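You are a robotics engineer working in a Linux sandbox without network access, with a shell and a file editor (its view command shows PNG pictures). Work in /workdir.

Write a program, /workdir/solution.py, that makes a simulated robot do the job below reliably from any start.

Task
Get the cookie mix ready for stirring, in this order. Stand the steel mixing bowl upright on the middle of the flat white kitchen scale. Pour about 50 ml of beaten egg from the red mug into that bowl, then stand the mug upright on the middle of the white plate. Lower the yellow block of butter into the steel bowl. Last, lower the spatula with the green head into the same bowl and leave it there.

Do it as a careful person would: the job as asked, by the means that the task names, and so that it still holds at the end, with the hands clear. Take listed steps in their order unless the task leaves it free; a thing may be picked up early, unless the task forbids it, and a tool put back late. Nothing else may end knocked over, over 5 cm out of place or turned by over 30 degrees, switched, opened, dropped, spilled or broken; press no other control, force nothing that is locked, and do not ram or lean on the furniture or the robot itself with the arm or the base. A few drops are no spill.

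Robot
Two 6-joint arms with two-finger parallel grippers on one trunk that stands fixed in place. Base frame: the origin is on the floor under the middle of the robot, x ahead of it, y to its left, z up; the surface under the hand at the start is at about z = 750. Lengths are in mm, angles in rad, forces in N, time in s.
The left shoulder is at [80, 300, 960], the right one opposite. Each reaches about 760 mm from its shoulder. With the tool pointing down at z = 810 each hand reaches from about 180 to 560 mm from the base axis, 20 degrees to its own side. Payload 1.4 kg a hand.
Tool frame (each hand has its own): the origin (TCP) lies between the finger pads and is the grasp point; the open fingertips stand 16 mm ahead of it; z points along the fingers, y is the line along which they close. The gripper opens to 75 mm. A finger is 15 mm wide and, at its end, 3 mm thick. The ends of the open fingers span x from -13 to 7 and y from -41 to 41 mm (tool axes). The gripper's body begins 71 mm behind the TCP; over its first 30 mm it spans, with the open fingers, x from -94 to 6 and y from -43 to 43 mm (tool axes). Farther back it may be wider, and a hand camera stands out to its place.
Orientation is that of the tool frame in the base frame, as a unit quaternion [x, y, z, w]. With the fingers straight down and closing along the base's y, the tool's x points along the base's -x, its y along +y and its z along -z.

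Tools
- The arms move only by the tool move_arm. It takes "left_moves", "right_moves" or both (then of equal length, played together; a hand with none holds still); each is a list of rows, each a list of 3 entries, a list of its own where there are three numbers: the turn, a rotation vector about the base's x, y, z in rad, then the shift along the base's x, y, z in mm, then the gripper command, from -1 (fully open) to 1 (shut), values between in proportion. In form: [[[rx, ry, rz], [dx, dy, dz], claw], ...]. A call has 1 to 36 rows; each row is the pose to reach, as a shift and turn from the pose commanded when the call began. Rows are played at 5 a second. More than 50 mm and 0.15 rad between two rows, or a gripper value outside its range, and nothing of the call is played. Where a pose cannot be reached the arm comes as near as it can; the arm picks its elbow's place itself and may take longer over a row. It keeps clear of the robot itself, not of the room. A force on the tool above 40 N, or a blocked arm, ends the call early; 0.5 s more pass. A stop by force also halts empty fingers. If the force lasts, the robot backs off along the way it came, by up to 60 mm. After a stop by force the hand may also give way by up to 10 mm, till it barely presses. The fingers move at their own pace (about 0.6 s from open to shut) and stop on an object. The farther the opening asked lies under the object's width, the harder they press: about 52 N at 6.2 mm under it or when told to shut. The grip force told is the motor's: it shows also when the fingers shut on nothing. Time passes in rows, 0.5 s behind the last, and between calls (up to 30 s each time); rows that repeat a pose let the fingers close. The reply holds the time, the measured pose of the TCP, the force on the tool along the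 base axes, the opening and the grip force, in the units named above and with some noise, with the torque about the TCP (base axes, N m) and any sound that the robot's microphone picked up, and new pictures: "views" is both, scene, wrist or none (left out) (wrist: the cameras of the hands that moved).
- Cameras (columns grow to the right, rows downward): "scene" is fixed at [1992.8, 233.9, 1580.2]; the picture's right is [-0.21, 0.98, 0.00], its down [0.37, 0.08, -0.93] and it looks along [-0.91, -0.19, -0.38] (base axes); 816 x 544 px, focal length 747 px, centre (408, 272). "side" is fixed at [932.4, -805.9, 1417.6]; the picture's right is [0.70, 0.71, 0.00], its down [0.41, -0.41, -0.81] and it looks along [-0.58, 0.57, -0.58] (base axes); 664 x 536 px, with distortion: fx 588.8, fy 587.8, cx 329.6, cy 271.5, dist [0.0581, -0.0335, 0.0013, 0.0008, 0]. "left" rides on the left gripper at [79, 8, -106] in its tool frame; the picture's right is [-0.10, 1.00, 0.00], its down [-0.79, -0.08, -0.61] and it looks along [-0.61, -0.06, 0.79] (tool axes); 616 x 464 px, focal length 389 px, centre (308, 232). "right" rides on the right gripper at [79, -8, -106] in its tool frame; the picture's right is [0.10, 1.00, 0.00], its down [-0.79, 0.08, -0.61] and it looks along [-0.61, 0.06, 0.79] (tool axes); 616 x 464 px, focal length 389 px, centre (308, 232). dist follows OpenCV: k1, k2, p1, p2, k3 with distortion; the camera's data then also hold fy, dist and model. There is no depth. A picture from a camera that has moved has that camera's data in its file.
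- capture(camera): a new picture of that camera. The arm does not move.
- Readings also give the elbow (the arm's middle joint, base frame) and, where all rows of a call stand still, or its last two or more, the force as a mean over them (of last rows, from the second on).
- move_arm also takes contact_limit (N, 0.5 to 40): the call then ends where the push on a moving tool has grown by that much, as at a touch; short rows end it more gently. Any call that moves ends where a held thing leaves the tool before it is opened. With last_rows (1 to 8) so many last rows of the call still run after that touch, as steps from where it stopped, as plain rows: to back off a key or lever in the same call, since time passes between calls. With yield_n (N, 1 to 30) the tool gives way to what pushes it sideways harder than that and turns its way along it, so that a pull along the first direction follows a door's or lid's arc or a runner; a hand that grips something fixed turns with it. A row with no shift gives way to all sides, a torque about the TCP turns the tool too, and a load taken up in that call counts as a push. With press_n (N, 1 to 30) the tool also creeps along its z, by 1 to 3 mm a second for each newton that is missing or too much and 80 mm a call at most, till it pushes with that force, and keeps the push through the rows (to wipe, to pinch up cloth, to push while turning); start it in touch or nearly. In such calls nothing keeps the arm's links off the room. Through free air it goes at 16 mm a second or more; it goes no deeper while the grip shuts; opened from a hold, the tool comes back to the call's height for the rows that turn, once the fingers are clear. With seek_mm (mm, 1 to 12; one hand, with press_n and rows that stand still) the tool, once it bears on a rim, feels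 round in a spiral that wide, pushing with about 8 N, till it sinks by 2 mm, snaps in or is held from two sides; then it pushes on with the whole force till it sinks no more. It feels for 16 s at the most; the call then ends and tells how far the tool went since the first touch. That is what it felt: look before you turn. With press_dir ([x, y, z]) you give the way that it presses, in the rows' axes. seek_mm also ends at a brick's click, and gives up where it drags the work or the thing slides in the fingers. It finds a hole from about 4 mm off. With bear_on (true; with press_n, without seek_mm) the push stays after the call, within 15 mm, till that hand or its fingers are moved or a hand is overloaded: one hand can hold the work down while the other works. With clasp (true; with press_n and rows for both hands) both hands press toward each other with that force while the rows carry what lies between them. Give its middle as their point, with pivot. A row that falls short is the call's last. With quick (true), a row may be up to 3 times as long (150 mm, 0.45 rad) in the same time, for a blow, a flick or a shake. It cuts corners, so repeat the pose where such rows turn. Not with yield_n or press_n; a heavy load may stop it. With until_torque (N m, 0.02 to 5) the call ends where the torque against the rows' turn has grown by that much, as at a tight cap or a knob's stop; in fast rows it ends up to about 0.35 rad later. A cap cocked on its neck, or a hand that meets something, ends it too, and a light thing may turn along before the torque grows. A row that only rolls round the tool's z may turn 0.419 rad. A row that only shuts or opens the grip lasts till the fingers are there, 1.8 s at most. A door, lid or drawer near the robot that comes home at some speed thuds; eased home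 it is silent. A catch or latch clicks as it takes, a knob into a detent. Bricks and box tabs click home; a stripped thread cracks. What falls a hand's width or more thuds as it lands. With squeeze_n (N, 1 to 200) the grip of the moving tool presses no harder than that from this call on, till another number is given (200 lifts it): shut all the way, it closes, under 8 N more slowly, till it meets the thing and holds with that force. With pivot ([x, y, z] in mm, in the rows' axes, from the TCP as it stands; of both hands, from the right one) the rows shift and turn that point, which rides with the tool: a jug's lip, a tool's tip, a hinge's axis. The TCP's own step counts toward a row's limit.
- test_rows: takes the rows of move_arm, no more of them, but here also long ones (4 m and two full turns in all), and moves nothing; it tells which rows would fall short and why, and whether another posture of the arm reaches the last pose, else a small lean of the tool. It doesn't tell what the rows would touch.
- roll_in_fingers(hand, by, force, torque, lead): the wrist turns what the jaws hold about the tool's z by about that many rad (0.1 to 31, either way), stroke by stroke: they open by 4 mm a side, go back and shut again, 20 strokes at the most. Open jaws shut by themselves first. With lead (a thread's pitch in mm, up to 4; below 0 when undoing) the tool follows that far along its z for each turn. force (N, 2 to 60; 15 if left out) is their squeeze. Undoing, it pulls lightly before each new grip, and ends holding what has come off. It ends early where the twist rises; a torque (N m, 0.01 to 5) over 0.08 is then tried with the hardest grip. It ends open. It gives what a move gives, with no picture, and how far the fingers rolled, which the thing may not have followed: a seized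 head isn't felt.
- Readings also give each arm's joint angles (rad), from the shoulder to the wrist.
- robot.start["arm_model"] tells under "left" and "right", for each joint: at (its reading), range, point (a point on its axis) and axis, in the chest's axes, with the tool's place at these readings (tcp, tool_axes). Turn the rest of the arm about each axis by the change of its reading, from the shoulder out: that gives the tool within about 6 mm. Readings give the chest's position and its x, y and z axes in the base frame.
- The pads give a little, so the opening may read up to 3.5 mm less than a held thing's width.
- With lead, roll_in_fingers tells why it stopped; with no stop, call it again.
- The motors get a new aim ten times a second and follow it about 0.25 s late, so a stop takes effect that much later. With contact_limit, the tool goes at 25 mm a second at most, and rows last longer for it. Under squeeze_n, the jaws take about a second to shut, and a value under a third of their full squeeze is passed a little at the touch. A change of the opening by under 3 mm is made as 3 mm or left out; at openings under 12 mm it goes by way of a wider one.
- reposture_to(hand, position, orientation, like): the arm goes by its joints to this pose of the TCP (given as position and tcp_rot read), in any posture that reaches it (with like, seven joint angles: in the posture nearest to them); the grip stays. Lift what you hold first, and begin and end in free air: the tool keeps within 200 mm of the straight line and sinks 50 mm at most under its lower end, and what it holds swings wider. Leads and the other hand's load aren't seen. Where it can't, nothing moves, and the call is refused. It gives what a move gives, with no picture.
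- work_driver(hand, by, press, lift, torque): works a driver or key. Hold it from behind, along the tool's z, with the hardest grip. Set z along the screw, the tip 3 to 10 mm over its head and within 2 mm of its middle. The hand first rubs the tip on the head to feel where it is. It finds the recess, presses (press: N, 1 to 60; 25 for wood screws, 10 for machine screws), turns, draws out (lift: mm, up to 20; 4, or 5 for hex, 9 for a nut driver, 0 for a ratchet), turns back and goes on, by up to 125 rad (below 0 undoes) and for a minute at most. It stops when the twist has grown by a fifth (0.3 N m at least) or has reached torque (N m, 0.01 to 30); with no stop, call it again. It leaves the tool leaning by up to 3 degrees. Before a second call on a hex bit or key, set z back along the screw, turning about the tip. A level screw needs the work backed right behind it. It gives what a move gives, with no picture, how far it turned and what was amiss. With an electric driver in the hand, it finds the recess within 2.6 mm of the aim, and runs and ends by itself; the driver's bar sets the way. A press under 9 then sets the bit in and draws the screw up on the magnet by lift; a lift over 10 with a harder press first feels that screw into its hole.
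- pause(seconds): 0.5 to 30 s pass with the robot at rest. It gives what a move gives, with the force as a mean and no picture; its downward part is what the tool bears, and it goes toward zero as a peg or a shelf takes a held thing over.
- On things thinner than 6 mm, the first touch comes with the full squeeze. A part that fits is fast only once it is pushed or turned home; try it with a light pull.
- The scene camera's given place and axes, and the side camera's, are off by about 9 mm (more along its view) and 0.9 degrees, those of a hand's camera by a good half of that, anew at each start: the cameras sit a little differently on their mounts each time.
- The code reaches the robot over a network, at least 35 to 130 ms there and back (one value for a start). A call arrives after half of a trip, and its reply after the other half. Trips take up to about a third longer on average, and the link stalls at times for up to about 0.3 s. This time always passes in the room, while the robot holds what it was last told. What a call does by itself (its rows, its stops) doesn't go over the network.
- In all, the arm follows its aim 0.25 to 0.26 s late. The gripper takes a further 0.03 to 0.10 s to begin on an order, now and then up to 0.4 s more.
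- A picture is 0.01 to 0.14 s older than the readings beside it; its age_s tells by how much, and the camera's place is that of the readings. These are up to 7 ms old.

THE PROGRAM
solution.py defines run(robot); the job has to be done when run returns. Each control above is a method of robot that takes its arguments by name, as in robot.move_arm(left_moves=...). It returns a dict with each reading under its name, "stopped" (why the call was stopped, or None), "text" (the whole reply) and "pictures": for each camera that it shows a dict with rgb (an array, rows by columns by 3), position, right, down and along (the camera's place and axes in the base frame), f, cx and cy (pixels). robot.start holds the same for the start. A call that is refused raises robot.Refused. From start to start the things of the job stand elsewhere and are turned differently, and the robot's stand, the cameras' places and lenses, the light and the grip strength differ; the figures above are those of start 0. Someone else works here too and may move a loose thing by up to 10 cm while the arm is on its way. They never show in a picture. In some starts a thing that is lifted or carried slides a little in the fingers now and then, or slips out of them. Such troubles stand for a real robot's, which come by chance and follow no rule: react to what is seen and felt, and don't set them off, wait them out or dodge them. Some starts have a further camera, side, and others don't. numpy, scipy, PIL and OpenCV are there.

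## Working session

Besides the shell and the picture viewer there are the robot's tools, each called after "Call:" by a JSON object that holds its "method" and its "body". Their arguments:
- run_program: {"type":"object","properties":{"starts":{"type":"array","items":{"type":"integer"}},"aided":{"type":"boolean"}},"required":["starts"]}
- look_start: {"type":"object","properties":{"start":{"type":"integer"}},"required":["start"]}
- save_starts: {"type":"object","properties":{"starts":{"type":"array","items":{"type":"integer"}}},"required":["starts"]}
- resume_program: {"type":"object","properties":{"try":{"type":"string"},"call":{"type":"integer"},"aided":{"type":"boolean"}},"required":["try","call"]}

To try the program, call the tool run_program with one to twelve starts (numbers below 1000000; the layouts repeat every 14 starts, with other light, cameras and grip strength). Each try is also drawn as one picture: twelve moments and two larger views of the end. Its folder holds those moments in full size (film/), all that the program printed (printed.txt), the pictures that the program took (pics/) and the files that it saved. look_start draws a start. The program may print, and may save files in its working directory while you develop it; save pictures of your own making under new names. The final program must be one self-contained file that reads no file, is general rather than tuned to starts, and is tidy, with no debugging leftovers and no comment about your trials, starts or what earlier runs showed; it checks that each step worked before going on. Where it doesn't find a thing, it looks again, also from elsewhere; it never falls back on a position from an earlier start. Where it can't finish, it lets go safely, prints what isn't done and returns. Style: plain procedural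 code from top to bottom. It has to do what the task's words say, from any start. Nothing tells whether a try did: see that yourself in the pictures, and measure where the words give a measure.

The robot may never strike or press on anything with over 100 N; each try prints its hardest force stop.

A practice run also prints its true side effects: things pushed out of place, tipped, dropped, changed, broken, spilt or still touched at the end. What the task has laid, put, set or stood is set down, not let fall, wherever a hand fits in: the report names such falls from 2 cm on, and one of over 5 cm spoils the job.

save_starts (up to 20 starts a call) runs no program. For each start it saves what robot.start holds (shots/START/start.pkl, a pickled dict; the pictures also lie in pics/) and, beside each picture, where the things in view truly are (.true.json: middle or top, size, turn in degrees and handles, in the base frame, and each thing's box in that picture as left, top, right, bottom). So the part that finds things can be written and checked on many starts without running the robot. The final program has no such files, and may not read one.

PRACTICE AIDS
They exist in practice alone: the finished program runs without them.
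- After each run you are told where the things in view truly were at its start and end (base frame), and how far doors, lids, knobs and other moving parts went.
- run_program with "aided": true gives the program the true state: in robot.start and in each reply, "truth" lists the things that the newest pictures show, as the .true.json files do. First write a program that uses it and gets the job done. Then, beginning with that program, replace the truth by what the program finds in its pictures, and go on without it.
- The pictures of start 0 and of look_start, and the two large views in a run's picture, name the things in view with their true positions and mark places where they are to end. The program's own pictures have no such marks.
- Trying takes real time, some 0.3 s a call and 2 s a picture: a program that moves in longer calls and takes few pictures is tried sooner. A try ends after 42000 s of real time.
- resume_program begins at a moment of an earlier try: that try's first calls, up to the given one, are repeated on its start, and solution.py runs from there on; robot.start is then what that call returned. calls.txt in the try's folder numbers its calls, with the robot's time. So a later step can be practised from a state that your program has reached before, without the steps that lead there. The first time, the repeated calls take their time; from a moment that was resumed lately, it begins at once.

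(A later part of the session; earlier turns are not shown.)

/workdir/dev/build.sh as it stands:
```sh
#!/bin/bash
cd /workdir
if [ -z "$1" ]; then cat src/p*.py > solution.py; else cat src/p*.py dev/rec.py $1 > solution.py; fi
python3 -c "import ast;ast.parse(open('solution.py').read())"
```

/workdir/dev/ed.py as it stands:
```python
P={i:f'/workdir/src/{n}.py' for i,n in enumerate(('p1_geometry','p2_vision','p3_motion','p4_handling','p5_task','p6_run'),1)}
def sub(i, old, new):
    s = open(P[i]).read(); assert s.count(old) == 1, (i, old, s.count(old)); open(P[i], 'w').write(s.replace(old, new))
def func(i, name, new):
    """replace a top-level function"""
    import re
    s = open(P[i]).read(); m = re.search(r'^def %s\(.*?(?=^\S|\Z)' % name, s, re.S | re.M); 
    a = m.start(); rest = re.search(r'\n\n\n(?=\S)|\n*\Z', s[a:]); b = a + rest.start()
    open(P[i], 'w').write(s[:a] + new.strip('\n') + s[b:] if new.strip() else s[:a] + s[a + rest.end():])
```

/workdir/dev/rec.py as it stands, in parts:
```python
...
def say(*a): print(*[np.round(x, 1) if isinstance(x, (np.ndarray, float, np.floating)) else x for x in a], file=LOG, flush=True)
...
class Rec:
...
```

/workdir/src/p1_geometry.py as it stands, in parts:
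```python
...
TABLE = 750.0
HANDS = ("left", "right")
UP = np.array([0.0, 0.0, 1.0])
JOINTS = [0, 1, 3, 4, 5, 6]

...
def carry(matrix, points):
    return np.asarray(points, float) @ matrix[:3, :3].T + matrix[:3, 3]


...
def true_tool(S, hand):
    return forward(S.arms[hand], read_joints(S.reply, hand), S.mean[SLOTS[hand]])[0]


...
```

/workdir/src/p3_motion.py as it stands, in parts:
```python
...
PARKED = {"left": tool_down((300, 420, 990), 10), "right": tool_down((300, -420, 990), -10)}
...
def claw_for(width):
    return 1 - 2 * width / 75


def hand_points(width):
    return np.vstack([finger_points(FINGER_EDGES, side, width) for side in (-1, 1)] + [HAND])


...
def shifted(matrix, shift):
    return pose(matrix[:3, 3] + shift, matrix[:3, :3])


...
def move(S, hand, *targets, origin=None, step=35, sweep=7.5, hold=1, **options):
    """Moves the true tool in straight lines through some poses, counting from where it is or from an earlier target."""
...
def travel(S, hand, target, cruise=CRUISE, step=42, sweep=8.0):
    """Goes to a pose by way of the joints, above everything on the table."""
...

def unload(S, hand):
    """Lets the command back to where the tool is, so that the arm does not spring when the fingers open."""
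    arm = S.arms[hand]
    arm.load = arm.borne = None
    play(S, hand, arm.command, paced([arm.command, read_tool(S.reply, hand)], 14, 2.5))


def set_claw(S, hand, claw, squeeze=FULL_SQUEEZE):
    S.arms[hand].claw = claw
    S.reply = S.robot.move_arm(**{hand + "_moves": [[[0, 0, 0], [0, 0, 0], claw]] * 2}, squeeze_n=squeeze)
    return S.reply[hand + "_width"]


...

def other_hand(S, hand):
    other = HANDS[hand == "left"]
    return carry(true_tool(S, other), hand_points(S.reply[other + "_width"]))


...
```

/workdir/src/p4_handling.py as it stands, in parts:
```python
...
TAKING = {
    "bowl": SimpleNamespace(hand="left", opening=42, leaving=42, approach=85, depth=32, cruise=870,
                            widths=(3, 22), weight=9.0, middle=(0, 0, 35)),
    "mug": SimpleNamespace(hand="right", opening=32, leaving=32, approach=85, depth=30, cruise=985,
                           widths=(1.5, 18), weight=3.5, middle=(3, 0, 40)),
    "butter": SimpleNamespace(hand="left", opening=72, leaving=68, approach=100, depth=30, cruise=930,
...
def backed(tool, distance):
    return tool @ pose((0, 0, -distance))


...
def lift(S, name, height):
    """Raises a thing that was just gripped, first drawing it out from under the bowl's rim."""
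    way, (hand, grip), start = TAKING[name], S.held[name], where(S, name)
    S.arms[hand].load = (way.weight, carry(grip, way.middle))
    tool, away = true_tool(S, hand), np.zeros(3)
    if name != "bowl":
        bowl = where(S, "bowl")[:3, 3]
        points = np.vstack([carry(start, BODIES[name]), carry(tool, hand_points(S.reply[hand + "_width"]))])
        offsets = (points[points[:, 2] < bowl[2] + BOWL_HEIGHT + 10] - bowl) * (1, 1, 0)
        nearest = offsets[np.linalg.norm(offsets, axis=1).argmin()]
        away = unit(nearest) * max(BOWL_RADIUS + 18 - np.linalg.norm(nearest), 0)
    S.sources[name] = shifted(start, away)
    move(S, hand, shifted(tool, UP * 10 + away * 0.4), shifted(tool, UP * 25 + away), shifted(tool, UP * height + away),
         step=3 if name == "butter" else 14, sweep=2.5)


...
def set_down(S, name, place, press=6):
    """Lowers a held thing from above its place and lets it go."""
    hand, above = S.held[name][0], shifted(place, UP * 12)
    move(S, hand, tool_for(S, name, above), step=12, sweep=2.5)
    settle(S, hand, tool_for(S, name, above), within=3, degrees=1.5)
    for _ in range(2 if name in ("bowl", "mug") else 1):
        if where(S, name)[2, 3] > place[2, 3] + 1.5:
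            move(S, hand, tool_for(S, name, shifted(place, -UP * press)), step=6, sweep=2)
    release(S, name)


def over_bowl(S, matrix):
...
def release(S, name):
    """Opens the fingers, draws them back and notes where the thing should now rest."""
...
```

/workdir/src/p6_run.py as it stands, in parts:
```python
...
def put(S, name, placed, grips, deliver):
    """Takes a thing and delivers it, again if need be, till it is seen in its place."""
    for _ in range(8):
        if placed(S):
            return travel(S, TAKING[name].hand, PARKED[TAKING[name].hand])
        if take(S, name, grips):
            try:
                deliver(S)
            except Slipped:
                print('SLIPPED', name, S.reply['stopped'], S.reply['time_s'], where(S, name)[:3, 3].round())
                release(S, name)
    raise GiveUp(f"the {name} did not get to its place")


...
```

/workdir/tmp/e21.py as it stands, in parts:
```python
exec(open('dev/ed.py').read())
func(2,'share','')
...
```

```bash
cd /workdir && cat > tmp/e22.py <<'EOF'
exec(open('dev/ed.py').read())
sub(4,'''    move(S, hand, shifted(tool, UP * 10 + away * 0.4), shifted(tool, UP * 25 + away), shifted(tool, UP * height + away),
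         step=3 if name == "butter" else 14, sweep=2.5)
''','''    stations = [shifted(tool, UP * 10 + away * 0.4), shifted(tool, UP * 25 + away), shifted(tool, UP * height + away)]
    gently = dict(step=3 if name == "butter" else 14, sweep=2.5)
    if move(S, hand, *stations, **gently):  # the robot stops when a thing squares itself between the fingers
        move(S, hand, *stations[1:], **gently)
''')
sub(6,'''    for _ in range(8):
        if placed(S):
            return travel(S, TAKING[name].hand, PARKED[TAKING[name].hand])
''','''    hand = TAKING[name].hand
    for _ in range(8):
        if placed(S):
            return park(S, hand)
''')
sub(6,'''                release(S, name)
    raise''','''                release(S, name)
                park(S, OTHER[hand])
    raise''')
sub(1,'''HANDS = ("left", "right")
''','''HANDS = ("left", "right")
OTHER = {"left": "right", "right": "left"}
''')
func(3,'other_hand','''def other_hand(S, hand):
    return carry(true_tool(S, OTHER[hand]), hand_points(S.reply[OTHER[hand] + "_width"]))''')
sub(3,'''def unload(S, hand):''','''def park(S, hand):
    travel(S, hand, PARKED[hand])


def unload(S, hand):''')
import re
for i in (3,5,6):
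    s=open(P[i]).read()
    s=re.sub(r'(?<!def park\(S, hand\):\n    )travel\(S, ("?\w+"?), PARKED\[\1\]\)',r'park(S, \1)',s); open(P[i],'w').write(s)
EOF
python3 tmp/e22.py; grep -n "PARKED\|park(" src/*.py | cut -c1-110
cat > tmp/body_f.py <<'EOF'
_run, _lift, _set_down = run, lift, set_down
FAULTS = {}
def lift(S, name, height):
    _lift(S, name, height)
    if FAULTS.pop(name, 0):
        hand = S.held[name][0]; arm = S.arms[hand]; claw = arm.claw; say('INJECT slip', name); z = [0, 0, 0]
        arm.gripped, g = 0, arm.gripped; w = S.reply[hand + '_width']
        set_claw(S, hand, claw_for(w + 8))
        move(S, hand, backed(true_tool(S, hand), 25)); set_claw(S, hand, claw); arm.gripped = g
        move(S, hand, shifted(true_tool(S, hand), UP * 3))
def set_down(S, name, place, press=6):
    if FAULTS.pop('off ' + name, 0):
        say('INJECT offset', name); place = shifted(place, (14, -14, 0))
    _set_down(S, name, place, press)
def run(robot):
    b = [t for t in robot.start['truth'] if t['name'] == 'butter'][0]['centre']
    if not any(abs(b[0] - x) + abs(b[1] - y) < 3 for x, y in ((308, 226), (314, 177))):
        FAULTS.update({k: 1 for k in ('bowl', 'mug', 'butter', 'spatula', 'off bowl', 'off mug')})
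    _run(Rec(robot)); print('t', DEVS.reply['time_s'])
EOF
dev/build.sh tmp/body_f.py
```

```text
src/p3_motion.py:7:PARKED = {"left": tool_down((300, 420, 990), 10), "right": tool_down((300, -420, 990), -10)
src/p3_motion.py:157:def park(S, hand):
src/p3_motion.py:158:    travel(S, hand, PARKED[hand])
src/p3_motion.py:257:                park(S, hand)
src/p3_motion.py:260:                park(S, searcher)
src/p5_task.py:55:    park(S, "right")
src/p5_task.py:240:        park(S, "left")
src/p6_run.py:20:        park(S, hand)
src/p6_run.py:24:    park(S, "right")
src/p6_run.py:32:            return park(S, hand)
src/p6_run.py:39:                park(S, OTHER[hand])
src/p6_run.py:52:            park(S, hand)
```

Call:
{"method": "run_program", "body": {"starts": [2006,2011,2013], "aided": true}}

```text
start 2006: the program ran to its end; ended at 271 s after 174 calls; force stops 0; side effects: none; picture: runs/028_start2006/film.png
truly, at the start (base frame, mm): steel mixing bowl middle [570.0, 250.0, 801.0], turned -90.0 degrees; kitchen scale pan top [398.0, 100.0, 768.0], turned -90.0 degrees; mug middle [293.0, -89.0, 797.0], turned 49.0 degrees; side plate middle [387.0, -330.0, 761.0], turned -90.0 degrees; butter middle [320.0, 273.0, 768.0], turned -148.0 degrees; silicone spatula middle [380.0, 400.0, 756.0], turned 0.0 degrees; kitchen scale middle [380.0, 100.0, 759.0], turned -90.0 degrees; lid middle [570.0, 470.0, 853.0], turned -80.0 degrees; choc spread jar middle [570.0, 470.0, 805.0], turned -80.0 degrees; kitchen scale tare button middle [294.0, 45.0, 769.0], slid to -0.0 (shut 0.0, open 2.0); wooden spoon middle [680.0, -375.0, 758.0], turned 2.0 degrees; checked tea towel middle [679.0, -107.0, 752.0], its own corners [[620.0, -295.0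, 751.0], [619.0, -294.0, 753.0], [874.0, -135.0, 753.0], [875.0, -136.0, 751.0]], 51% lying open; baking tray middle [700.0, -565.0, 759.0], turned 0.0 degrees; salt drum lid middle [814.0, 355.0, 928.0], turned -65.0 degrees; salt drum middle [814.0, 355.0, 840.0], turned -65.0 degrees
truly, at the end (base frame, mm): steel mixing bowl middle [396.0, 115.0, 819.0], turned -67.0 degrees; kitchen scale pan top [398.0, 100.0, 768.0], turned -90.0 degrees; mug middle [293.0, -89.0, 797.0], turned 49.0 degrees; side plate middle [387.0, -330.0, 761.0], turned -90.0 degrees; butter middle [320.0, 273.0, 768.0], turned -148.0 degrees; silicone spatula middle [380.0, 400.0, 756.0], turned 0.0 degrees; lid middle [570.0, 470.0, 853.0], turned -80.0 degrees; choc spread jar middle [570.0, 470.0, 805.0], turned -80.0 degrees; teaspoon middle [350.0, 750.0, 757.0], turned -90.0 degrees; kitchen scale middle [380.0, 100.0, 759.0], turned -90.0 degrees; kitchen scale tare button middle [294.0, 45.0, 769.0], slid to -0.0 (shut 0.0, open 2.0)
truly, parts that move: kitchen scale tare button slides from 0 (shut) to 2 (open) mm: -0 at the start, -0 to -0 on the way, -0 at the end
SLIPPED bowl None 59.7 [619. 236. 880.]
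Stopped: the bowl did not get to its place. Not done: standing the bowl on the scale; pouring the egg and standing the mug on the plate; lowering the butter into the bowl; lowering the spatula into the bowl.
t 270.8

start 2011: the program ran to its end; ended at 341 s after 242 calls; force stops 0; side effects: none; picture: runs/028_start2011/film.png
truly, at the start (base frame, mm): steel mixing bowl middle [520.0, 200.0, 801.0], turned -90.0 degrees; kitchen scale pan top [348.0, 50.0, 768.0], turned -90.0 degrees; mug middle [299.0, -165.0, 797.0], turned -106.0 degrees; side plate middle [302.0, -405.0, 761.0], turned 118.0 degrees; butter middle [308.0, 226.0, 768.0], turned 13.0 degrees; silicone spatula middle [349.0, 452.0, 756.0], turned 52.0 degrees; lid middle [520.0, 420.0, 853.0], turned -80.0 degrees; choc spread jar middle [520.0, 420.0, 805.0], turned -80.0 degrees; kitchen scale middle [330.0, 50.0, 759.0], turned -90.0 degrees; checked tea towel middle [629.0, -157.0, 752.0], its own corners [[570.0, -345.0, 751.0], [569.0, -344.0, 753.0], [824.0, -185.0, 753.0], [825.0, -186.0, 751.0]], 51% lying open; wooden spoon middle [630.0, -425.0, 758.0], turned 2.0 degrees; kitchen scale tare button middle [244.0, -5.0, 769.0], slid to -0.0 (shut 0.0, open 2.0); salt drum lid middle [764.0, 305.0, 928.0], turned -65.0 degrees; salt drum middle [764.0, 305.0, 840.0], turned -65.0 degrees; teaspoon middle [300.0, 700.0, 757.0], turned -90.0 degrees; tablespoon middle [760.0, -356.0, 754.0], turned -174.0 degrees
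truly, at the end (base frame, mm): steel mixing bowl middle [345.0, 47.0, 819.0], turned -114.0 degrees; kitchen scale pan top [348.0, 50.0, 768.0], turned -90.0 degrees; mug middle [284.0, -405.0, 802.0], turned -180.0 degrees; side plate middle [302.0, -405.0, 761.0], turned 118.0 degrees; butter middle [369.0, 77.0, 820.0], turned -39.0 degrees; silicone spatula middle [276.0, 70.0, 858.0], turned -50.0 degrees; lid middle [520.0, 420.0, 853.0], turned -80.0 degrees; choc spread jar middle [520.0, 420.0, 805.0], turned -80.0 degrees; teaspoon middle [300.0, 700.0, 757.0], turned -90.0 degrees; wooden spoon middle [630.0, -425.0, 758.0], turned 2.0 degrees; kitchen scale middle [330.0, 50.0, 759.0], turned -90.0 degrees
truly, parts that move: kitchen scale tare button slides from 0 (shut) to 2 (open) mm: -0 at the start, -0 to -0 on the way, -0 at the end; dial turns from 0 (shut) to 355 (open) degrees: 0 at the start, 0 to 0 on the way, 0 at the end
poured 56 tare 933 tilt 75
All steps are done, with 55 g of egg in the bowl.
t 340.5

start 2013: the program ran to its end; ended at 390 s after 269 calls; force stops 0; side effects: butter broken; picture: runs/028_start2013/film.png
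truly, at the start (base frame, mm): steel mixing bowl middle [520.0, 150.0, 801.0], turned -90.0 degrees; kitchen scale pan top [348.0, 0.0, 768.0], turned -90.0 degrees; mug middle [314.0, -207.0, 797.0], turned -69.0 degrees; side plate middle [291.0, -425.0, 761.0], turned -73.0 degrees; butter middle [314.0, 177.0, 768.0], turned 150.0 degrees; silicone spatula middle [288.0, 361.0, 756.0], turned 156.0 degrees; lid middle [520.0, 370.0, 853.0], turned -80.0 degrees; choc spread jar middle [520.0, 370.0, 805.0], turned -80.0 degrees; checked tea towel middle [629.0, -207.0, 752.0], its own corners [[570.0, -395.0, 751.0], [569.0, -394.0, 753.0], [824.0, -235.0, 753.0], [825.0, -236.0, 751.0]], 51% lying open; kitchen scale tare button middle [244.0, -55.0, 769.0], slid to -0.0 (shut 0.0, open 2.0); kitchen scale middle [330.0, 0.0, 759.0], turned -90.0 degrees; wooden spoon middle [630.0, -475.0, 758.0], turned 2.0 degrees; teaspoon middle [300.0, 650.0, 757.0], turned -90.0 degrees; salt drum lid middle [764.0, 255.0, 928.0], turned -65.0 degrees; salt drum middle [764.0, 255.0, 840.0], turned -65.0 degrees; tablespoon middle [760.0, -406.0, 754.0], turned -174.0 degrees
truly, at the end (base frame, mm): steel mixing bowl middle [348.0, -5.0, 819.0], turned -112.0 degrees; kitchen scale pan top [348.0, 0.0, 768.0], turned -90.0 degrees; mug middle [310.0, -428.0, 802.0], turned -16.0 degrees; side plate middle [291.0, -425.0, 761.0], turned -73.0 degrees; butter middle [385.0, 26.0, 816.0], turned 134.0 degrees; silicone spatula middle [364.0, -70.0, 853.0], turned 129.0 degrees; lid middle [520.0, 370.0, 853.0], turned -80.0 degrees; choc spread jar middle [520.0, 370.0, 805.0], turned -80.0 degrees; teaspoon middle [300.0, 650.0, 757.0], turned -90.0 degrees;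 wooden spoon middle [630.0, -475.0, 758.0], turned 2.0 degrees; kitchen scale tare button middle [244.0, -55.0, 769.0], slid to -0.0 (shut 0.0, open 2.0); dial middle [500.0, 745.0, 798.0], turned to 0.0 degrees (shut 0.0, open 355.0); kitchen timer middle [500.0, 745.0, 767.0], turned -75.0 degrees
truly, parts that move: kitchen scale tare button slides from 0 (shut) to 2 (open) mm: -0 at the start, -0 to -0 on the way, -0 at the end; dial turns from 0 (shut) to 355 (open) degrees: 0 at the start, 0 to 0 on the way, 0 at the end
SLIPPED butter stopped in row 7 (left hand): the held thing left the tool; the commanded pose is now the measured one 58.9 [310. 179. 760.]
poured 50 tare 933 tilt 73
All steps are done, with 49 g of egg in the bowl.
t 390.1
```

```bash
cd /workdir; wc -l src/*.py; ls runs | tail -8; cat src/p1_geometry.py src/p3_motion.py
```

```text
  288 src/p1_geometry.py
  327 src/p2_vision.py
  263 src/p3_motion.py
  199 src/p4_handling.py
  397 src/p5_task.py
   80 src/p6_run.py
 1554 total
026_start2009
026_start2011
026_start2012
026_start2013
027_start25
028_start2006
028_start2011
028_start2013
"""Gets the cookie mix ready: bowl onto the scale, egg in, mug onto the plate, butter in, spatula in.

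Lengths are in mm. A pose is a 4 x 4 matrix in the base frame. The arms are not quite where they
read, so one Kalman filter holds both the arms' errors and the things' poses, and every picture of
a hand camera refines it by fitting the things' outlines. The egg is weighed on the scale's display.
"""
from contextlib import suppress
from itertools import islice, product
from types import SimpleNamespace

import cv2
import numpy as np
from scipy.spatial import ConvexHull
from scipy.spatial.transform import Rotation

TABLE = 750.0
HANDS = ("left", "right")
OTHER = {"left": "right", "right": "left"}
UP = np.array([0.0, 0.0, 1.0])
JOINTS = [0, 1, 3, 4, 5, 6]


class GiveUp(Exception):
    """A step cannot be finished."""


class Slipped(Exception):
    """A held thing has left the fingers."""


# ---------------------------------------------------------------- geometry

def turn(vector):
    return cv2.Rodrigues(np.asarray(vector, float))[0]


def turn_vector(matrix):
    return Rotation.from_matrix(matrix[:3, :3]).as_rotvec()


def pose(position=(0, 0, 0), axes=np.eye(3)):
    matrix = np.eye(4)
    matrix[:3, :3], matrix[:3, 3] = axes, position
    return matrix


def spin(axis, degrees, through=(0, 0, 0)):
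    """The pose that turns about an axis through a point."""
    axes = turn(unit(axis) * np.radians(degrees))
    return pose(through - axes @ through, axes)


def carry(matrix, points):
    return np.asarray(points, float) @ matrix[:3, :3].T + matrix[:3, 3]


def inverse(matrix):
    return pose(-matrix[:3, :3].T @ matrix[:3, 3], matrix[:3, :3].T)


def unit(vector):
    return np.asarray(vector, float) / (np.linalg.norm(vector, axis=-1, keepdims=True) + 1e-12)


def heading(degrees):
    return np.array([np.cos(np.radians(degrees)), np.sin(np.radians(degrees)), 0.0])


def bearing(vector):
    return np.degrees(np.arctan2(vector[1], vector[0]))


def wrapped(degrees):
    return (degrees + 180) % 360 - 180


def gap(a, b):
    """Distance of two poses as seen from above."""
    return np.linalg.norm(a[:2, 3] - b[:2, 3])


def lean(matrix):
    return np.degrees(np.arccos(np.clip(matrix[2, 2], -1, 1)))


def tool_down(position, yaw):
    """Fingers straight down; at yaw 0 the camera is on the robot's side and looks ahead."""
    return pose(position, spin(UP, yaw)[:3, :3] @ np.diag([-1.0, 1.0, -1.0]))


def squared_up(axes):
    u, _, vt = np.linalg.svd(np.asarray(axes, float))
    return u @ vt


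def ramp(values, low, high):
    return np.clip((values - low) / (high - low), 0, 1)


# ---------------------------------------------------------------- the things' shapes
# Each thing's own frame stands on the table under its middle. x points from the scale's display to
# its pan, to the mug's handle, along the butter, and from the spatula's handle to its head, whose
# middle is its origin.

def ring(radius, z, x=0.0, y=0.0, count=48):
    return np.array([radius * heading(a) + (x, y, z) for a in np.arange(count) * 360 / count])


def slab(half_x, half_y, corner, z, x=0.0):
    return np.vstack([ring(corner, z, x + i * (half_x - corner), j * (half_y - corner), 16)
                      for i in (-1, 1) for j in (-1, 1)])


def mirrored(points):
    return np.array([(x, side * y, z) for x, y, z in points for side in (-1, 1)], float)


PAN = np.array([18.0, 0.0, 18.0])
DISPLAY = np.array([-86.0, 0.0, 18.0])
PLATE_FLOOR = 5.0
BOWL_RADIUS, BOWL_HEIGHT = 117.0, 101.0
MUG_RADIUS, MUG_HEIGHT = 39.0, 95.0
MUG_HANDLE = np.array([(50, 0, 79), (60, 0, 79), (69, 0, 72), (72, 0, 60), (70, 0, 46), (62, 0, 34)], float)
BUTTER = np.array([100.0, 55.0, 36.0])
SPATULA_END, SPATULA_TIP = -215.0, 51.0

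# An outline is the silhouette of some points, with the channel that drops across it going outward.
OUTLINES = {
    "scale": [(slab(110, 85, 19, 17.3), "blue"), (slab(12, 30, 0.5, 18, DISPLAY[0]), "dark")],
    "plate": [(ring(100, 21), "blue")],
    "bowl": [(np.vstack([ring(114 + 3 * np.cos(a), 98 + 3 * np.sin(a)) for a in np.arange(8) * np.pi / 4]), "steel")],
    "mug": [(ring(37.8, 95), "green"), (np.vstack([ring(39.5, 93.5), ring(37.3, 6), ring(35, 1)]), "red")],
    "butter": [(np.vstack([slab(49.7, 27.2, 2, 2), slab(49.7, 27.2, 2, 33.5), slab(48, 25.5, 2, 36)]), "yellow")],
    "spatula": [(mirrored([(-54, 10, 3), (-54, 10, 10), (-52, 13, 6), (-28, 26.5, 5), (46, 27, 5),
                           (48.5, 22, 5), (50.5, 13, 5), (51.5, 4, 5)]), "green")],
}
THINGS = list(OUTLINES)

# Points round the things that are carried.
BODIES = {
    "bowl": np.vstack([ring(r, z, count=24) for r, z in ((58, 0), (76, 10), (91, 25), (103, 50), (117, 95), (117, 101))]),
    "mug": np.vstack([ring(40, 0, count=24), ring(40, 95, count=24), MUG_HANDLE + (5, 0, 0)]),
    "butter": OUTLINES["butter"][0][0],
    "spatula": np.vstack([OUTLINES["spatula"][0][0], mirrored([(x, 9, 6) for x in np.linspace(SPATULA_END, -60, 9)])]),
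}

# For the search from above: height of the telling face, its outline, its colour, the yaws to try.
FACES = {
    "scale": (18, slab(110, 85, 19, 0), "white", range(0, 180, 10)),
    "plate": (21, ring(100, 0), "white", [0]),
    "bowl": (99, ring(117, 0), "steel", [0]),
    "mug": (95, ring(37.8, 0), "green", [0]),
    "butter": (26, slab(51, 30, 3, 0), "yellow", range(0, 180, 15)),
    "spatula": (6, OUTLINES["spatula"][0][0], "green", range(0, 360, 15)),
}


# ---------------------------------------------------------------- the arms and the filter
# An arm's errors: a small turn and shift of the link before each joint, and of the camera's mount.
# A thing's entries: a turn and a shift from its reference pose, both along the base axes.

LINK_TILT = np.radians([0.9, 0.2, 0.15, 0.1, 0.15, 0.1])
JOINT_OFFSET = np.radians([0.6, 0.7, 0.3, 3.0, 1.3, 1.8])
LINK_SHIFT = [9.0, 2.3, 0.5, 0.5, 0.5, 2.0]
MOUNT_SPREAD = np.r_[np.radians([0.4] * 3), 3.5, 3.5, 8.0]
PICTURE_SPREAD = np.r_[np.radians([0.2] * 3), [1.2] * 3]
RESTING_SPREAD = np.array([0.002, 0.002, 0.5, 60.0, 60.0, 0.5])
SLOTS = {hand: slice(42 * i, 42 * i + 42) for i, hand in enumerate(HANDS)}
SLOTS.update({name: slice(84 + 6 * i, 90 + 6 * i) for i, name in enumerate(THINGS)})


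def arm_of(start, hand):
    told, picture = start["arm_model"][hand], start["pictures"][hand]
    chest = pose(start["chest position"], squared_up(np.transpose(start["chest axes"])))
    return SimpleNamespace(
        at=np.array(told["at"])[JOINTS], limits=np.array(told["range"])[JOINTS],
        points=carry(chest, np.array(told["point"])[JOINTS]),
        axes=unit(np.array(told["axis"])[JOINTS] @ chest[:3, :3].T),
        tool=chest @ pose(told["tcp"], squared_up(np.transpose(told["tool_axes"]))),
        mount=inverse(read_tool(start, hand)) @ read_camera(picture), lens=picture, stills=[], calibrated=False,
        claw=-1.0, gripped=0.0, command=read_tool(start, hand), load=None, borne=None)


def begin(robot):
    """Everything that the program knows, in one record."""
    arms = {hand: arm_of(robot.start, hand) for hand in HANDS}
    size = SLOTS[THINGS[-1]].stop
    cover = np.eye(size)
    for hand, arm in arms.items():
        block = np.diag(np.r_[np.c_[np.repeat(LINK_TILT, 3).reshape(6, 3), np.repeat(LINK_SHIFT, 3).reshape(6, 3)].ravel(),
                              MOUNT_SPREAD] ** 2)
        for j, axis in enumerate(arm.axes):
            block[6 * j:6 * j + 3, 6 * j:6 * j + 3] += np.outer(axis, axis) * JOINT_OFFSET[j] ** 2
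        cover[SLOTS[hand], SLOTS[hand]], arm.drift = block, 0.002 * block
    return SimpleNamespace(robot=robot, reply=robot.start, arms=arms, mean=np.zeros(size), cover=cover,
                           references={}, held={}, supports=dict.fromkeys(THINGS, 0.0), sources={}, wood={},
                           handle_score=0.0, unseen=None, wariness=0, tare=None, poured=0, butter_spots=None)


def read_tool(reply, hand):
    return pose(reply[hand + "_position"], Rotation.from_quat(reply[hand + "_tcp_rot"]).as_matrix())


def read_camera(picture):
    return pose(picture["position"], squared_up(np.c_[picture["right"], picture["down"], picture["along"]]))


def read_joints(reply, hand):
    return np.array(reply[hand + "_joint angles"])[JOINTS]


def forward(arm, joints, errors=None):
    """The tool's pose, and for each joint its point, its axis and the axes of the link before it."""
    chain, links = np.eye(4), []
    for j, (point, axis) in enumerate(zip(arm.points, arm.axes)):
        if errors is not None:
            tilt = turn(errors[6 * j:6 * j + 3])
            chain = chain @ pose(point - tilt @ point + errors[6 * j + 3:6 * j + 6], tilt)
        links.append((carry(chain, point), chain[:3, :3] @ axis, chain[:3, :3]))
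        axes = turn(axis * (joints[j] - arm.at[j]))
        chain = chain @ pose(point - axes @ point, axes)
    return chain @ arm.tool, links


def solve_joints(S, hand, target, guess=None):
    """Joint readings that bring the true tool to a pose, and the room left to the limits (rad)."""
    arm = S.arms[hand]
    joints = arm.at.copy() if guess is None else guess.copy()
    for _ in range(30):
        tool, links = forward(arm, joints, S.mean[SLOTS[hand]])
        miss = np.r_[target[:3, 3] - tool[:3, 3], 200 * turn_vector(target[:3, :3] @ tool[:3, :3].T)]
        if np.abs(miss).max() < 0.1:
            return joints, np.minimum(joints - arm.limits[:, 0], arm.limits[:, 1] - joints).min()
        points, axes = np.array([link[0] for link in links]), np.array([link[1] for link in links])
        slope = np.c_[np.cross(axes, tool[:3, 3] - points), 200 * axes].T
        step = np.linalg.solve(slope.T @ slope + 50 * np.eye(6), slope.T @ miss)
        joints = np.clip(joints + step * min(1, 0.6 / np.abs(step).max()), *arm.limits.T)
    return joints, -np.linalg.norm(miss) / 200


def true_tool(S, hand):
    return forward(S.arms[hand], read_joints(S.reply, hand), S.mean[SLOTS[hand]])[0]


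def mount_error(mean, hand):
    errors = mean[SLOTS[hand]]
    return pose(errors[39:], turn(errors[36:39]))


def true_camera(S, view, mean):
    """A picture's camera pose, and how its turn and shift depend on the arm's errors."""
    arm = S.arms[view.hand]
    tool, links = forward(arm, view.joints, mean[SLOTS[view.hand]])
    camera = tool @ view.mount @ mount_error(mean, view.hand)
    slope = []
    for point, _, axes in links + [(camera[:3, 3], None, camera[:3, :3])]:
        slope += [np.c_[axes.T, np.cross(axes.T, camera[:3, 3] - point)], np.c_[np.zeros((3, 3)), axes.T]]
    return camera, np.vstack(slope).T


def nudged(matrix, change):
    return pose(matrix[:3, 3] + change[3:], turn(change[:3]) @ matrix[:3, :3])


def where(S, name):
    if name in S.held:
        hand, grip = S.held[name]
        return true_tool(S, hand) @ grip
    return nudged(S.references[name], S.mean[SLOTS[name]])


def forgetting(S, name, spread):
    """The filter's mean and covariance without what it knew of a thing."""
    mean, cover, slot = S.mean.copy(), S.cover.copy(), SLOTS[name]
    mean[slot], cover[slot, :], cover[:, slot] = 0, 0, 0
    cover[slot, slot] = np.diag(spread ** 2)
    return mean, cover


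def assume(S, name, matrix):
    S.mean, S.cover = forgetting(S, name, RESTING_SPREAD)
    S.references[name] = matrix


def standing(position, yaw, height=0.0):
    return pose((position[0], position[1], TABLE + height), spin(UP, yaw)[:3, :3])


# ---------------------------------------------------------------- moving

CRUISE = 930.0
STIFFNESS = np.array([80.0, 80.0, 80.0, 10.0, 10.0, 10.0])
OPEN, SHUT = -1.0, 1.0
SOFT_SQUEEZE, FULL_SQUEEZE = 6, 200
PARKED = {"left": tool_down((300, 420, 990), 10), "right": tool_down((300, -420, 990), -10)}

# Points in the tool frame of a shut finger's edges, and of the gripper's body, the wrist, the camera and its stalk.
FINGER_EDGES = np.array([(x, np.interp(z, (-76, -57, -28, 16), (26, 24, 12, 3)), z) for z in np.linspace(-76, 16, 13)
                         for x in np.linspace(7, np.interp(z, (-76, -57, 16), (-90, -81, -10)), 3 + int(-z / 25))])
HAND = np.array([(x, y, z) for x in (6, -19, -44, -69, -94) for y in (-47, -23, 0, 23, 47) for z in (-71, -100)]
                + [point for z in (-130, -170) for point in ring(38, z, -44, count=8)]
                + [(x, y, z) for x in (72, 104) for y in (-20, 20) for z in (-100, -132)] + [(30, 0, -112), (55, 0, -112)], float)


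def claw_for(width):
    return 1 - 2 * width / 75


def hand_points(width):
    return np.vstack([finger_points(FINGER_EDGES, side, width) for side in (-1, 1)] + [HAND])


def box_distance(points, low, high):
    beyond = np.maximum(np.subtract(low, points), np.subtract(points, high))
    return np.linalg.norm(np.maximum(beyond, 0), axis=1) + np.minimum(beyond.max(axis=1), 0)


def bowl_wall(heights):
    return np.interp(heights, [0, 10, 25, 50, 75, 92, 95, 101], [58, 76, 91, 103, 109, 111, 117, 117])


def clearance(S, points, ignore=()):
    """The least distance of some points from the robot's shelf and the known things."""
    distances = [box_distance(points, (-100, -400, 840), (150, 400, 925))]
    for name in set(S.references) - set(S.held) - set(ignore):
        local = carry(inverse(where(S, name)), points)
        rounded = np.c_[np.linalg.norm(local[:, :2], axis=1), 0 * local[:, 1], local[:, 2]]
        if name == "bowl":
            rounded[:, 0] -= bowl_wall(local[:, 2])
            distances.append(box_distance(rounded, (-500, -500, 0), (0, 500, BOWL_HEIGHT)))
        elif name == "mug":
            distances.append(box_distance(rounded, (-500, -500, 0), (MUG_RADIUS, 500, MUG_HEIGHT)))
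            distances.append(box_distance(local, (0, -8, 20), (77, 8, 86)))
        elif name == "plate":
            distances.append(box_distance(rounded, (-500, -500, 0), (100, 500, 22)))
        elif name == "spatula":
            distances.append(box_distance(local, (SPATULA_END, -11, 0), (0, 11, 13)))
            distances.append(box_distance(local, (-54, -27, 0), (SPATULA_TIP, 27, 11)))
        else:
            corners = OUTLINES[name][0][0]
            distances.append(box_distance(local, (*corners.min(axis=0)[:2], 0), corners.max(axis=0)))
    return np.min(distances)


def shifted(matrix, shift):
    return pose(matrix[:3, 3] + shift, matrix[:3, :3])


def between(a, b, part):
    return pose(a[:3, 3] + part * (b[:3, 3] - a[:3, 3]), turn(part * turn_vector(b @ inverse(a))) @ a[:3, :3])


def reachable(S, hand, *tools):
    joints = None
    for tool in tools:
        joints, room = solve_joints(S, hand, tool, joints)
        if room < 0.09:
            return False
    return True


def eased(S, hand, tool):
    """A pose in free air, with the fingers swung away from the shoulder by as much as the wrist needs."""
    axis = np.cross(tool[:3, 3] - S.arms[hand].points[0], UP)
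    choices = [spin(axis, degrees, tool[:3, 3]) @ tool for degrees in range(0, 36, 5)]
    return next((choice for choice in choices if reachable(S, hand, choice)), tool)


def play(S, hand, origin, poses, hold=1, **options):
    """Leads a hand's command as from one pose through the others. Returns why it was stopped, or None."""
    arm = S.arms[hand]
    for part in np.array_split(np.arange(len(poses)), 1 + len(poses) // 21):
        rows = [[turn_vector(poses[i] @ inverse(origin)).tolist(), (poses[i][:3, 3] - origin[:3, 3]).tolist(), arm.claw] for i in part]
        S.reply = S.robot.move_arm(**{hand + "_moves": rows + rows[-1:] * hold * int(part[-1] == len(poses) - 1)}, **options)
        arm.command, origin = nudged(arm.command, np.r_[rows[-1][0], rows[-1][1]]), poses[part[-1]]
        if S.reply["stopped"]:
            arm.command = read_tool(S.reply, hand)
            break
    if arm.gripped and (S.reply[hand + "_width"] < arm.gripped or S.reply[hand + "_grasp_force"] < 1):
        raise Slipped
    return S.reply["stopped"]


def aim(arm, joints, load):
    """The command at which the soft joints come to some readings under a load (newtons, point in the tool frame)."""
    tool, links = forward(arm, joints)
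    if load is None:
        return tool
    torques = [np.cross(carry(tool, load[1]) - point, -UP * load[0]) @ axis / 1000 for point, axis, _ in links]
    return forward(arm, joints - np.divide(torques, STIFFNESS))[0]


def paced(poses, step, sweep):
    """Rows along a line of poses, at most step mm and sweep degrees apart, gentler at both ends."""
    effort = [max(np.linalg.norm(b[:3, 3] - a[:3, 3]) / step, np.degrees(np.linalg.norm(turn_vector(b @ inverse(a)))) / sweep, 1e-6)
              for a, b in zip(poses, poses[1:])]
    marks = np.r_[0, np.cumsum(effort)]
    count = int(np.ceil(marks[-1])) + 2 * (marks[-1] > 1)
    pace = np.minimum(np.minimum(np.arange(count) + 1, count - np.arange(count)) / 3, 1)
    places = np.interp(np.cumsum(pace) / pace.sum() * marks[-1], marks, np.arange(len(poses)))
    return [between(poses[min(int(p), len(poses) - 2)], poses[min(int(p), len(poses) - 2) + 1], p - min(int(p), len(poses) - 2))
            for p in places]


def move(S, hand, *targets, origin=None, step=35, sweep=7.5, hold=1, **options):
    """Moves the true tool in straight lines through some poses, counting from where it is or from an earlier target."""
    arm, joints = S.arms[hand], read_joints(S.reply, hand)
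    poses = [aim(arm, joints if origin is None else solve_joints(S, hand, origin, joints)[0], arm.borne)]
    for target in targets:
        joints = solve_joints(S, hand, target, joints)[0]
        poses.append(aim(arm, joints, arm.load))
    arm.borne = arm.load
    return play(S, hand, poses[0], paced(poses, step, sweep), hold, **options)


def settle(S, hand, target, within=2.0, degrees=1.0, tries=3):
    """Takes out what the soft joints have left of a move."""
    for _ in range(tries):
        tool = true_tool(S, hand)
        if np.linalg.norm(tool[:3, 3] - target[:3, 3]) < within and np.linalg.norm(turn_vector(tool @ inverse(target))) < np.radians(degrees):
            return
        move(S, hand, between(tool, target, 0.8))


def travel(S, hand, target, cruise=CRUISE, step=42, sweep=8.0):
    """Goes to a pose by way of the joints, above everything on the table."""
    arm = S.arms[hand]
    S.cover[SLOTS[hand], SLOTS[hand]] += arm.drift
    for _ in range(3):
        over = [eased(S, hand, shifted(p, UP * (cruise - p[2, 3]))) if p[2, 3] < cruise else p for p in (true_tool(S, hand), target)]
        first = solve_joints(S, hand, over[0], read_joints(S.reply, hand))[0]
        last = solve_joints(S, hand, over[1])[0]
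        poses = [aim(arm, read_joints(S.reply, hand), arm.borne)]
        for part in np.linspace(0, 1, 13):
            way = aim(arm, first + part * (last - first), arm.load)
            poses.append(shifted(way, UP * max(cruise - 15 - way[2, 3], 0)))
        poses.append(aim(arm, solve_joints(S, hand, target, last)[0], arm.load))
        arm.borne = arm.load
        if not play(S, hand, poses[0], paced(poses, step, sweep), hold=2):
            return
        cruise += 30
    raise GiveUp(f"the {hand} arm is held up")


def park(S, hand):
    travel(S, hand, PARKED[hand])


def unload(S, hand):
    """Lets the command back to where the tool is, so that the arm does not spring when the fingers open."""
    arm = S.arms[hand]
    arm.load = arm.borne = None
    play(S, hand, arm.command, paced([arm.command, read_tool(S.reply, hand)], 14, 2.5))


def set_claw(S, hand, claw, squeeze=FULL_SQUEEZE):
    S.arms[hand].claw = claw
    S.reply = S.robot.move_arm(**{hand + "_moves": [[[0, 0, 0], [0, 0, 0], claw]] * 2}, squeeze_n=squeeze)
    return S.reply[hand + "_width"]


# ---------------------------------------------------------------- looking

SWEEP = [(380, 450, 760), (350, 270, 760), (380, 90, 760), (540, 200, 800), (260, 400, 760), (260, 150, 760),
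         (500, 400, 780), (380, 600, 760), (520, 20, 800), (220, 550, 760), (200, 280, 760), (350, -60, 760)]
VIEW_DISTANCE = {"scale": 330, "plate": 330, "bowl": 320, "mug": 230, "butter": 280, "spatula": 280}


def snapshot(S, hand):
    reply, arm = S.robot.capture(camera=hand), S.arms[hand]
    if not arm.calibrated and S.reply[hand + "_width"] > 74:
        arm.stills = arm.stills[-2:] + [reply["pictures"][hand]["rgb"]]
        if len(arm.stills) == 3:
            fit_mount(S, hand)
    return view_of(S, hand, reply)


def apart(points, others):
    return np.linalg.norm(points[:, None] - others, axis=2).min()


def other_hand(S, hand):
    return carry(true_tool(S, OTHER[hand]), hand_points(S.reply[OTHER[hand] + "_width"]))


def viewpoints(S, hand, point, distance, tilts=(-10, 0, 10, 20, 30)):
    """Tool poses that show a point above the fingertips, the steepest views first."""
    arm, found = S.arms[hand], []
    ahead, other = bearing(np.subtract(point, arm.points[0])), other_hand(S, hand)
    ray = arm.mount[:3, :3] @ unit((0, -0.3, 1))
    for swing in (0, -30, 30, -60, 60, -90, 90):
        for tilt in tilts:
            axes = tool_down((0, 0, 0), ahead + swing)[:3, :3] @ spin((0, 1, 0), -tilt)[:3, :3]
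            tool = pose(point - axes @ (ray * distance + arm.mount[:3, 3]), axes)
            points = carry(tool, hand_points(75))
            if points[:, 2].min() > 885 and clearance(S, points) > 25 and apart(points, other) > 90:
                found.append((tilt + abs(swing) / 6, swing, tool))
    used = []
    for _, swing, tool in sorted(found, key=lambda entry: entry[0]):
        if swing not in used and solve_joints(S, hand, tool)[1] > 0.1:
            used.append(swing)
            yield tool


def look(S, hand, tool, names):
    """Takes a picture from a pose and updates the things that it shows."""
    travel(S, hand, tool)
    view = snapshot(S, hand)
    return [name for name in names if name not in S.held and observe(S, view, name)]


def sight(S, name):
    """The point of a thing that a camera is aimed at."""
    return where(S, name)[:3, 3] + UP * FACES[name][0]


def survey(S, hand, wanted, others=(), least=0):
    """Sweeps a hand's half of the table till the wanted things are found, noting others too. Tells whether they are."""
    side = 1 if hand == "left" else -1
    for count, (x, y, z) in enumerate(SWEEP, 1):
        for tool in islice(viewpoints(S, hand, np.array([x, side * y, z]), 340), 1):
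            look(S, hand, tool, [name for name in THINGS if name in wanted or name in others])
        if count >= least and all(name in S.references for name in wanted):
            return True
    return False


def look_closely(S, hand, name, *others):
    """Looks at a thing where it was last seen, from several sides if need be, and at others that are in view."""
    for farther, skip in ((0, 0), (60, 0), (30, 1), (30, 2)):
        for tool in islice(viewpoints(S, hand, sight(S, name), VIEW_DISTANCE[name] + farther), skip, skip + 1):
            if name in look(S, hand, tool, [name, *others]) and (name != "mug" or S.handle_score > 0):
                return True
    return False


def locate(S, hand, name, *others):
    """Makes sure where a thing is, searching the table for it if it has gone."""
    if name in S.references and look_closely(S, hand, name, *others):
        return
    for searcher in sorted(HANDS, key=lambda other: other != hand):
        if searcher not in [holder for holder, _ in S.held.values()]:
            S.references.pop(name, None)
            if searcher != hand:
                park(S, hand)
            found = survey(S, searcher, [name])
            if searcher != hand:
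                park(S, searcher)
            if found and look_closely(S, hand, name, *others):
                return
    raise GiveUp(f"the {name} was not found")
```

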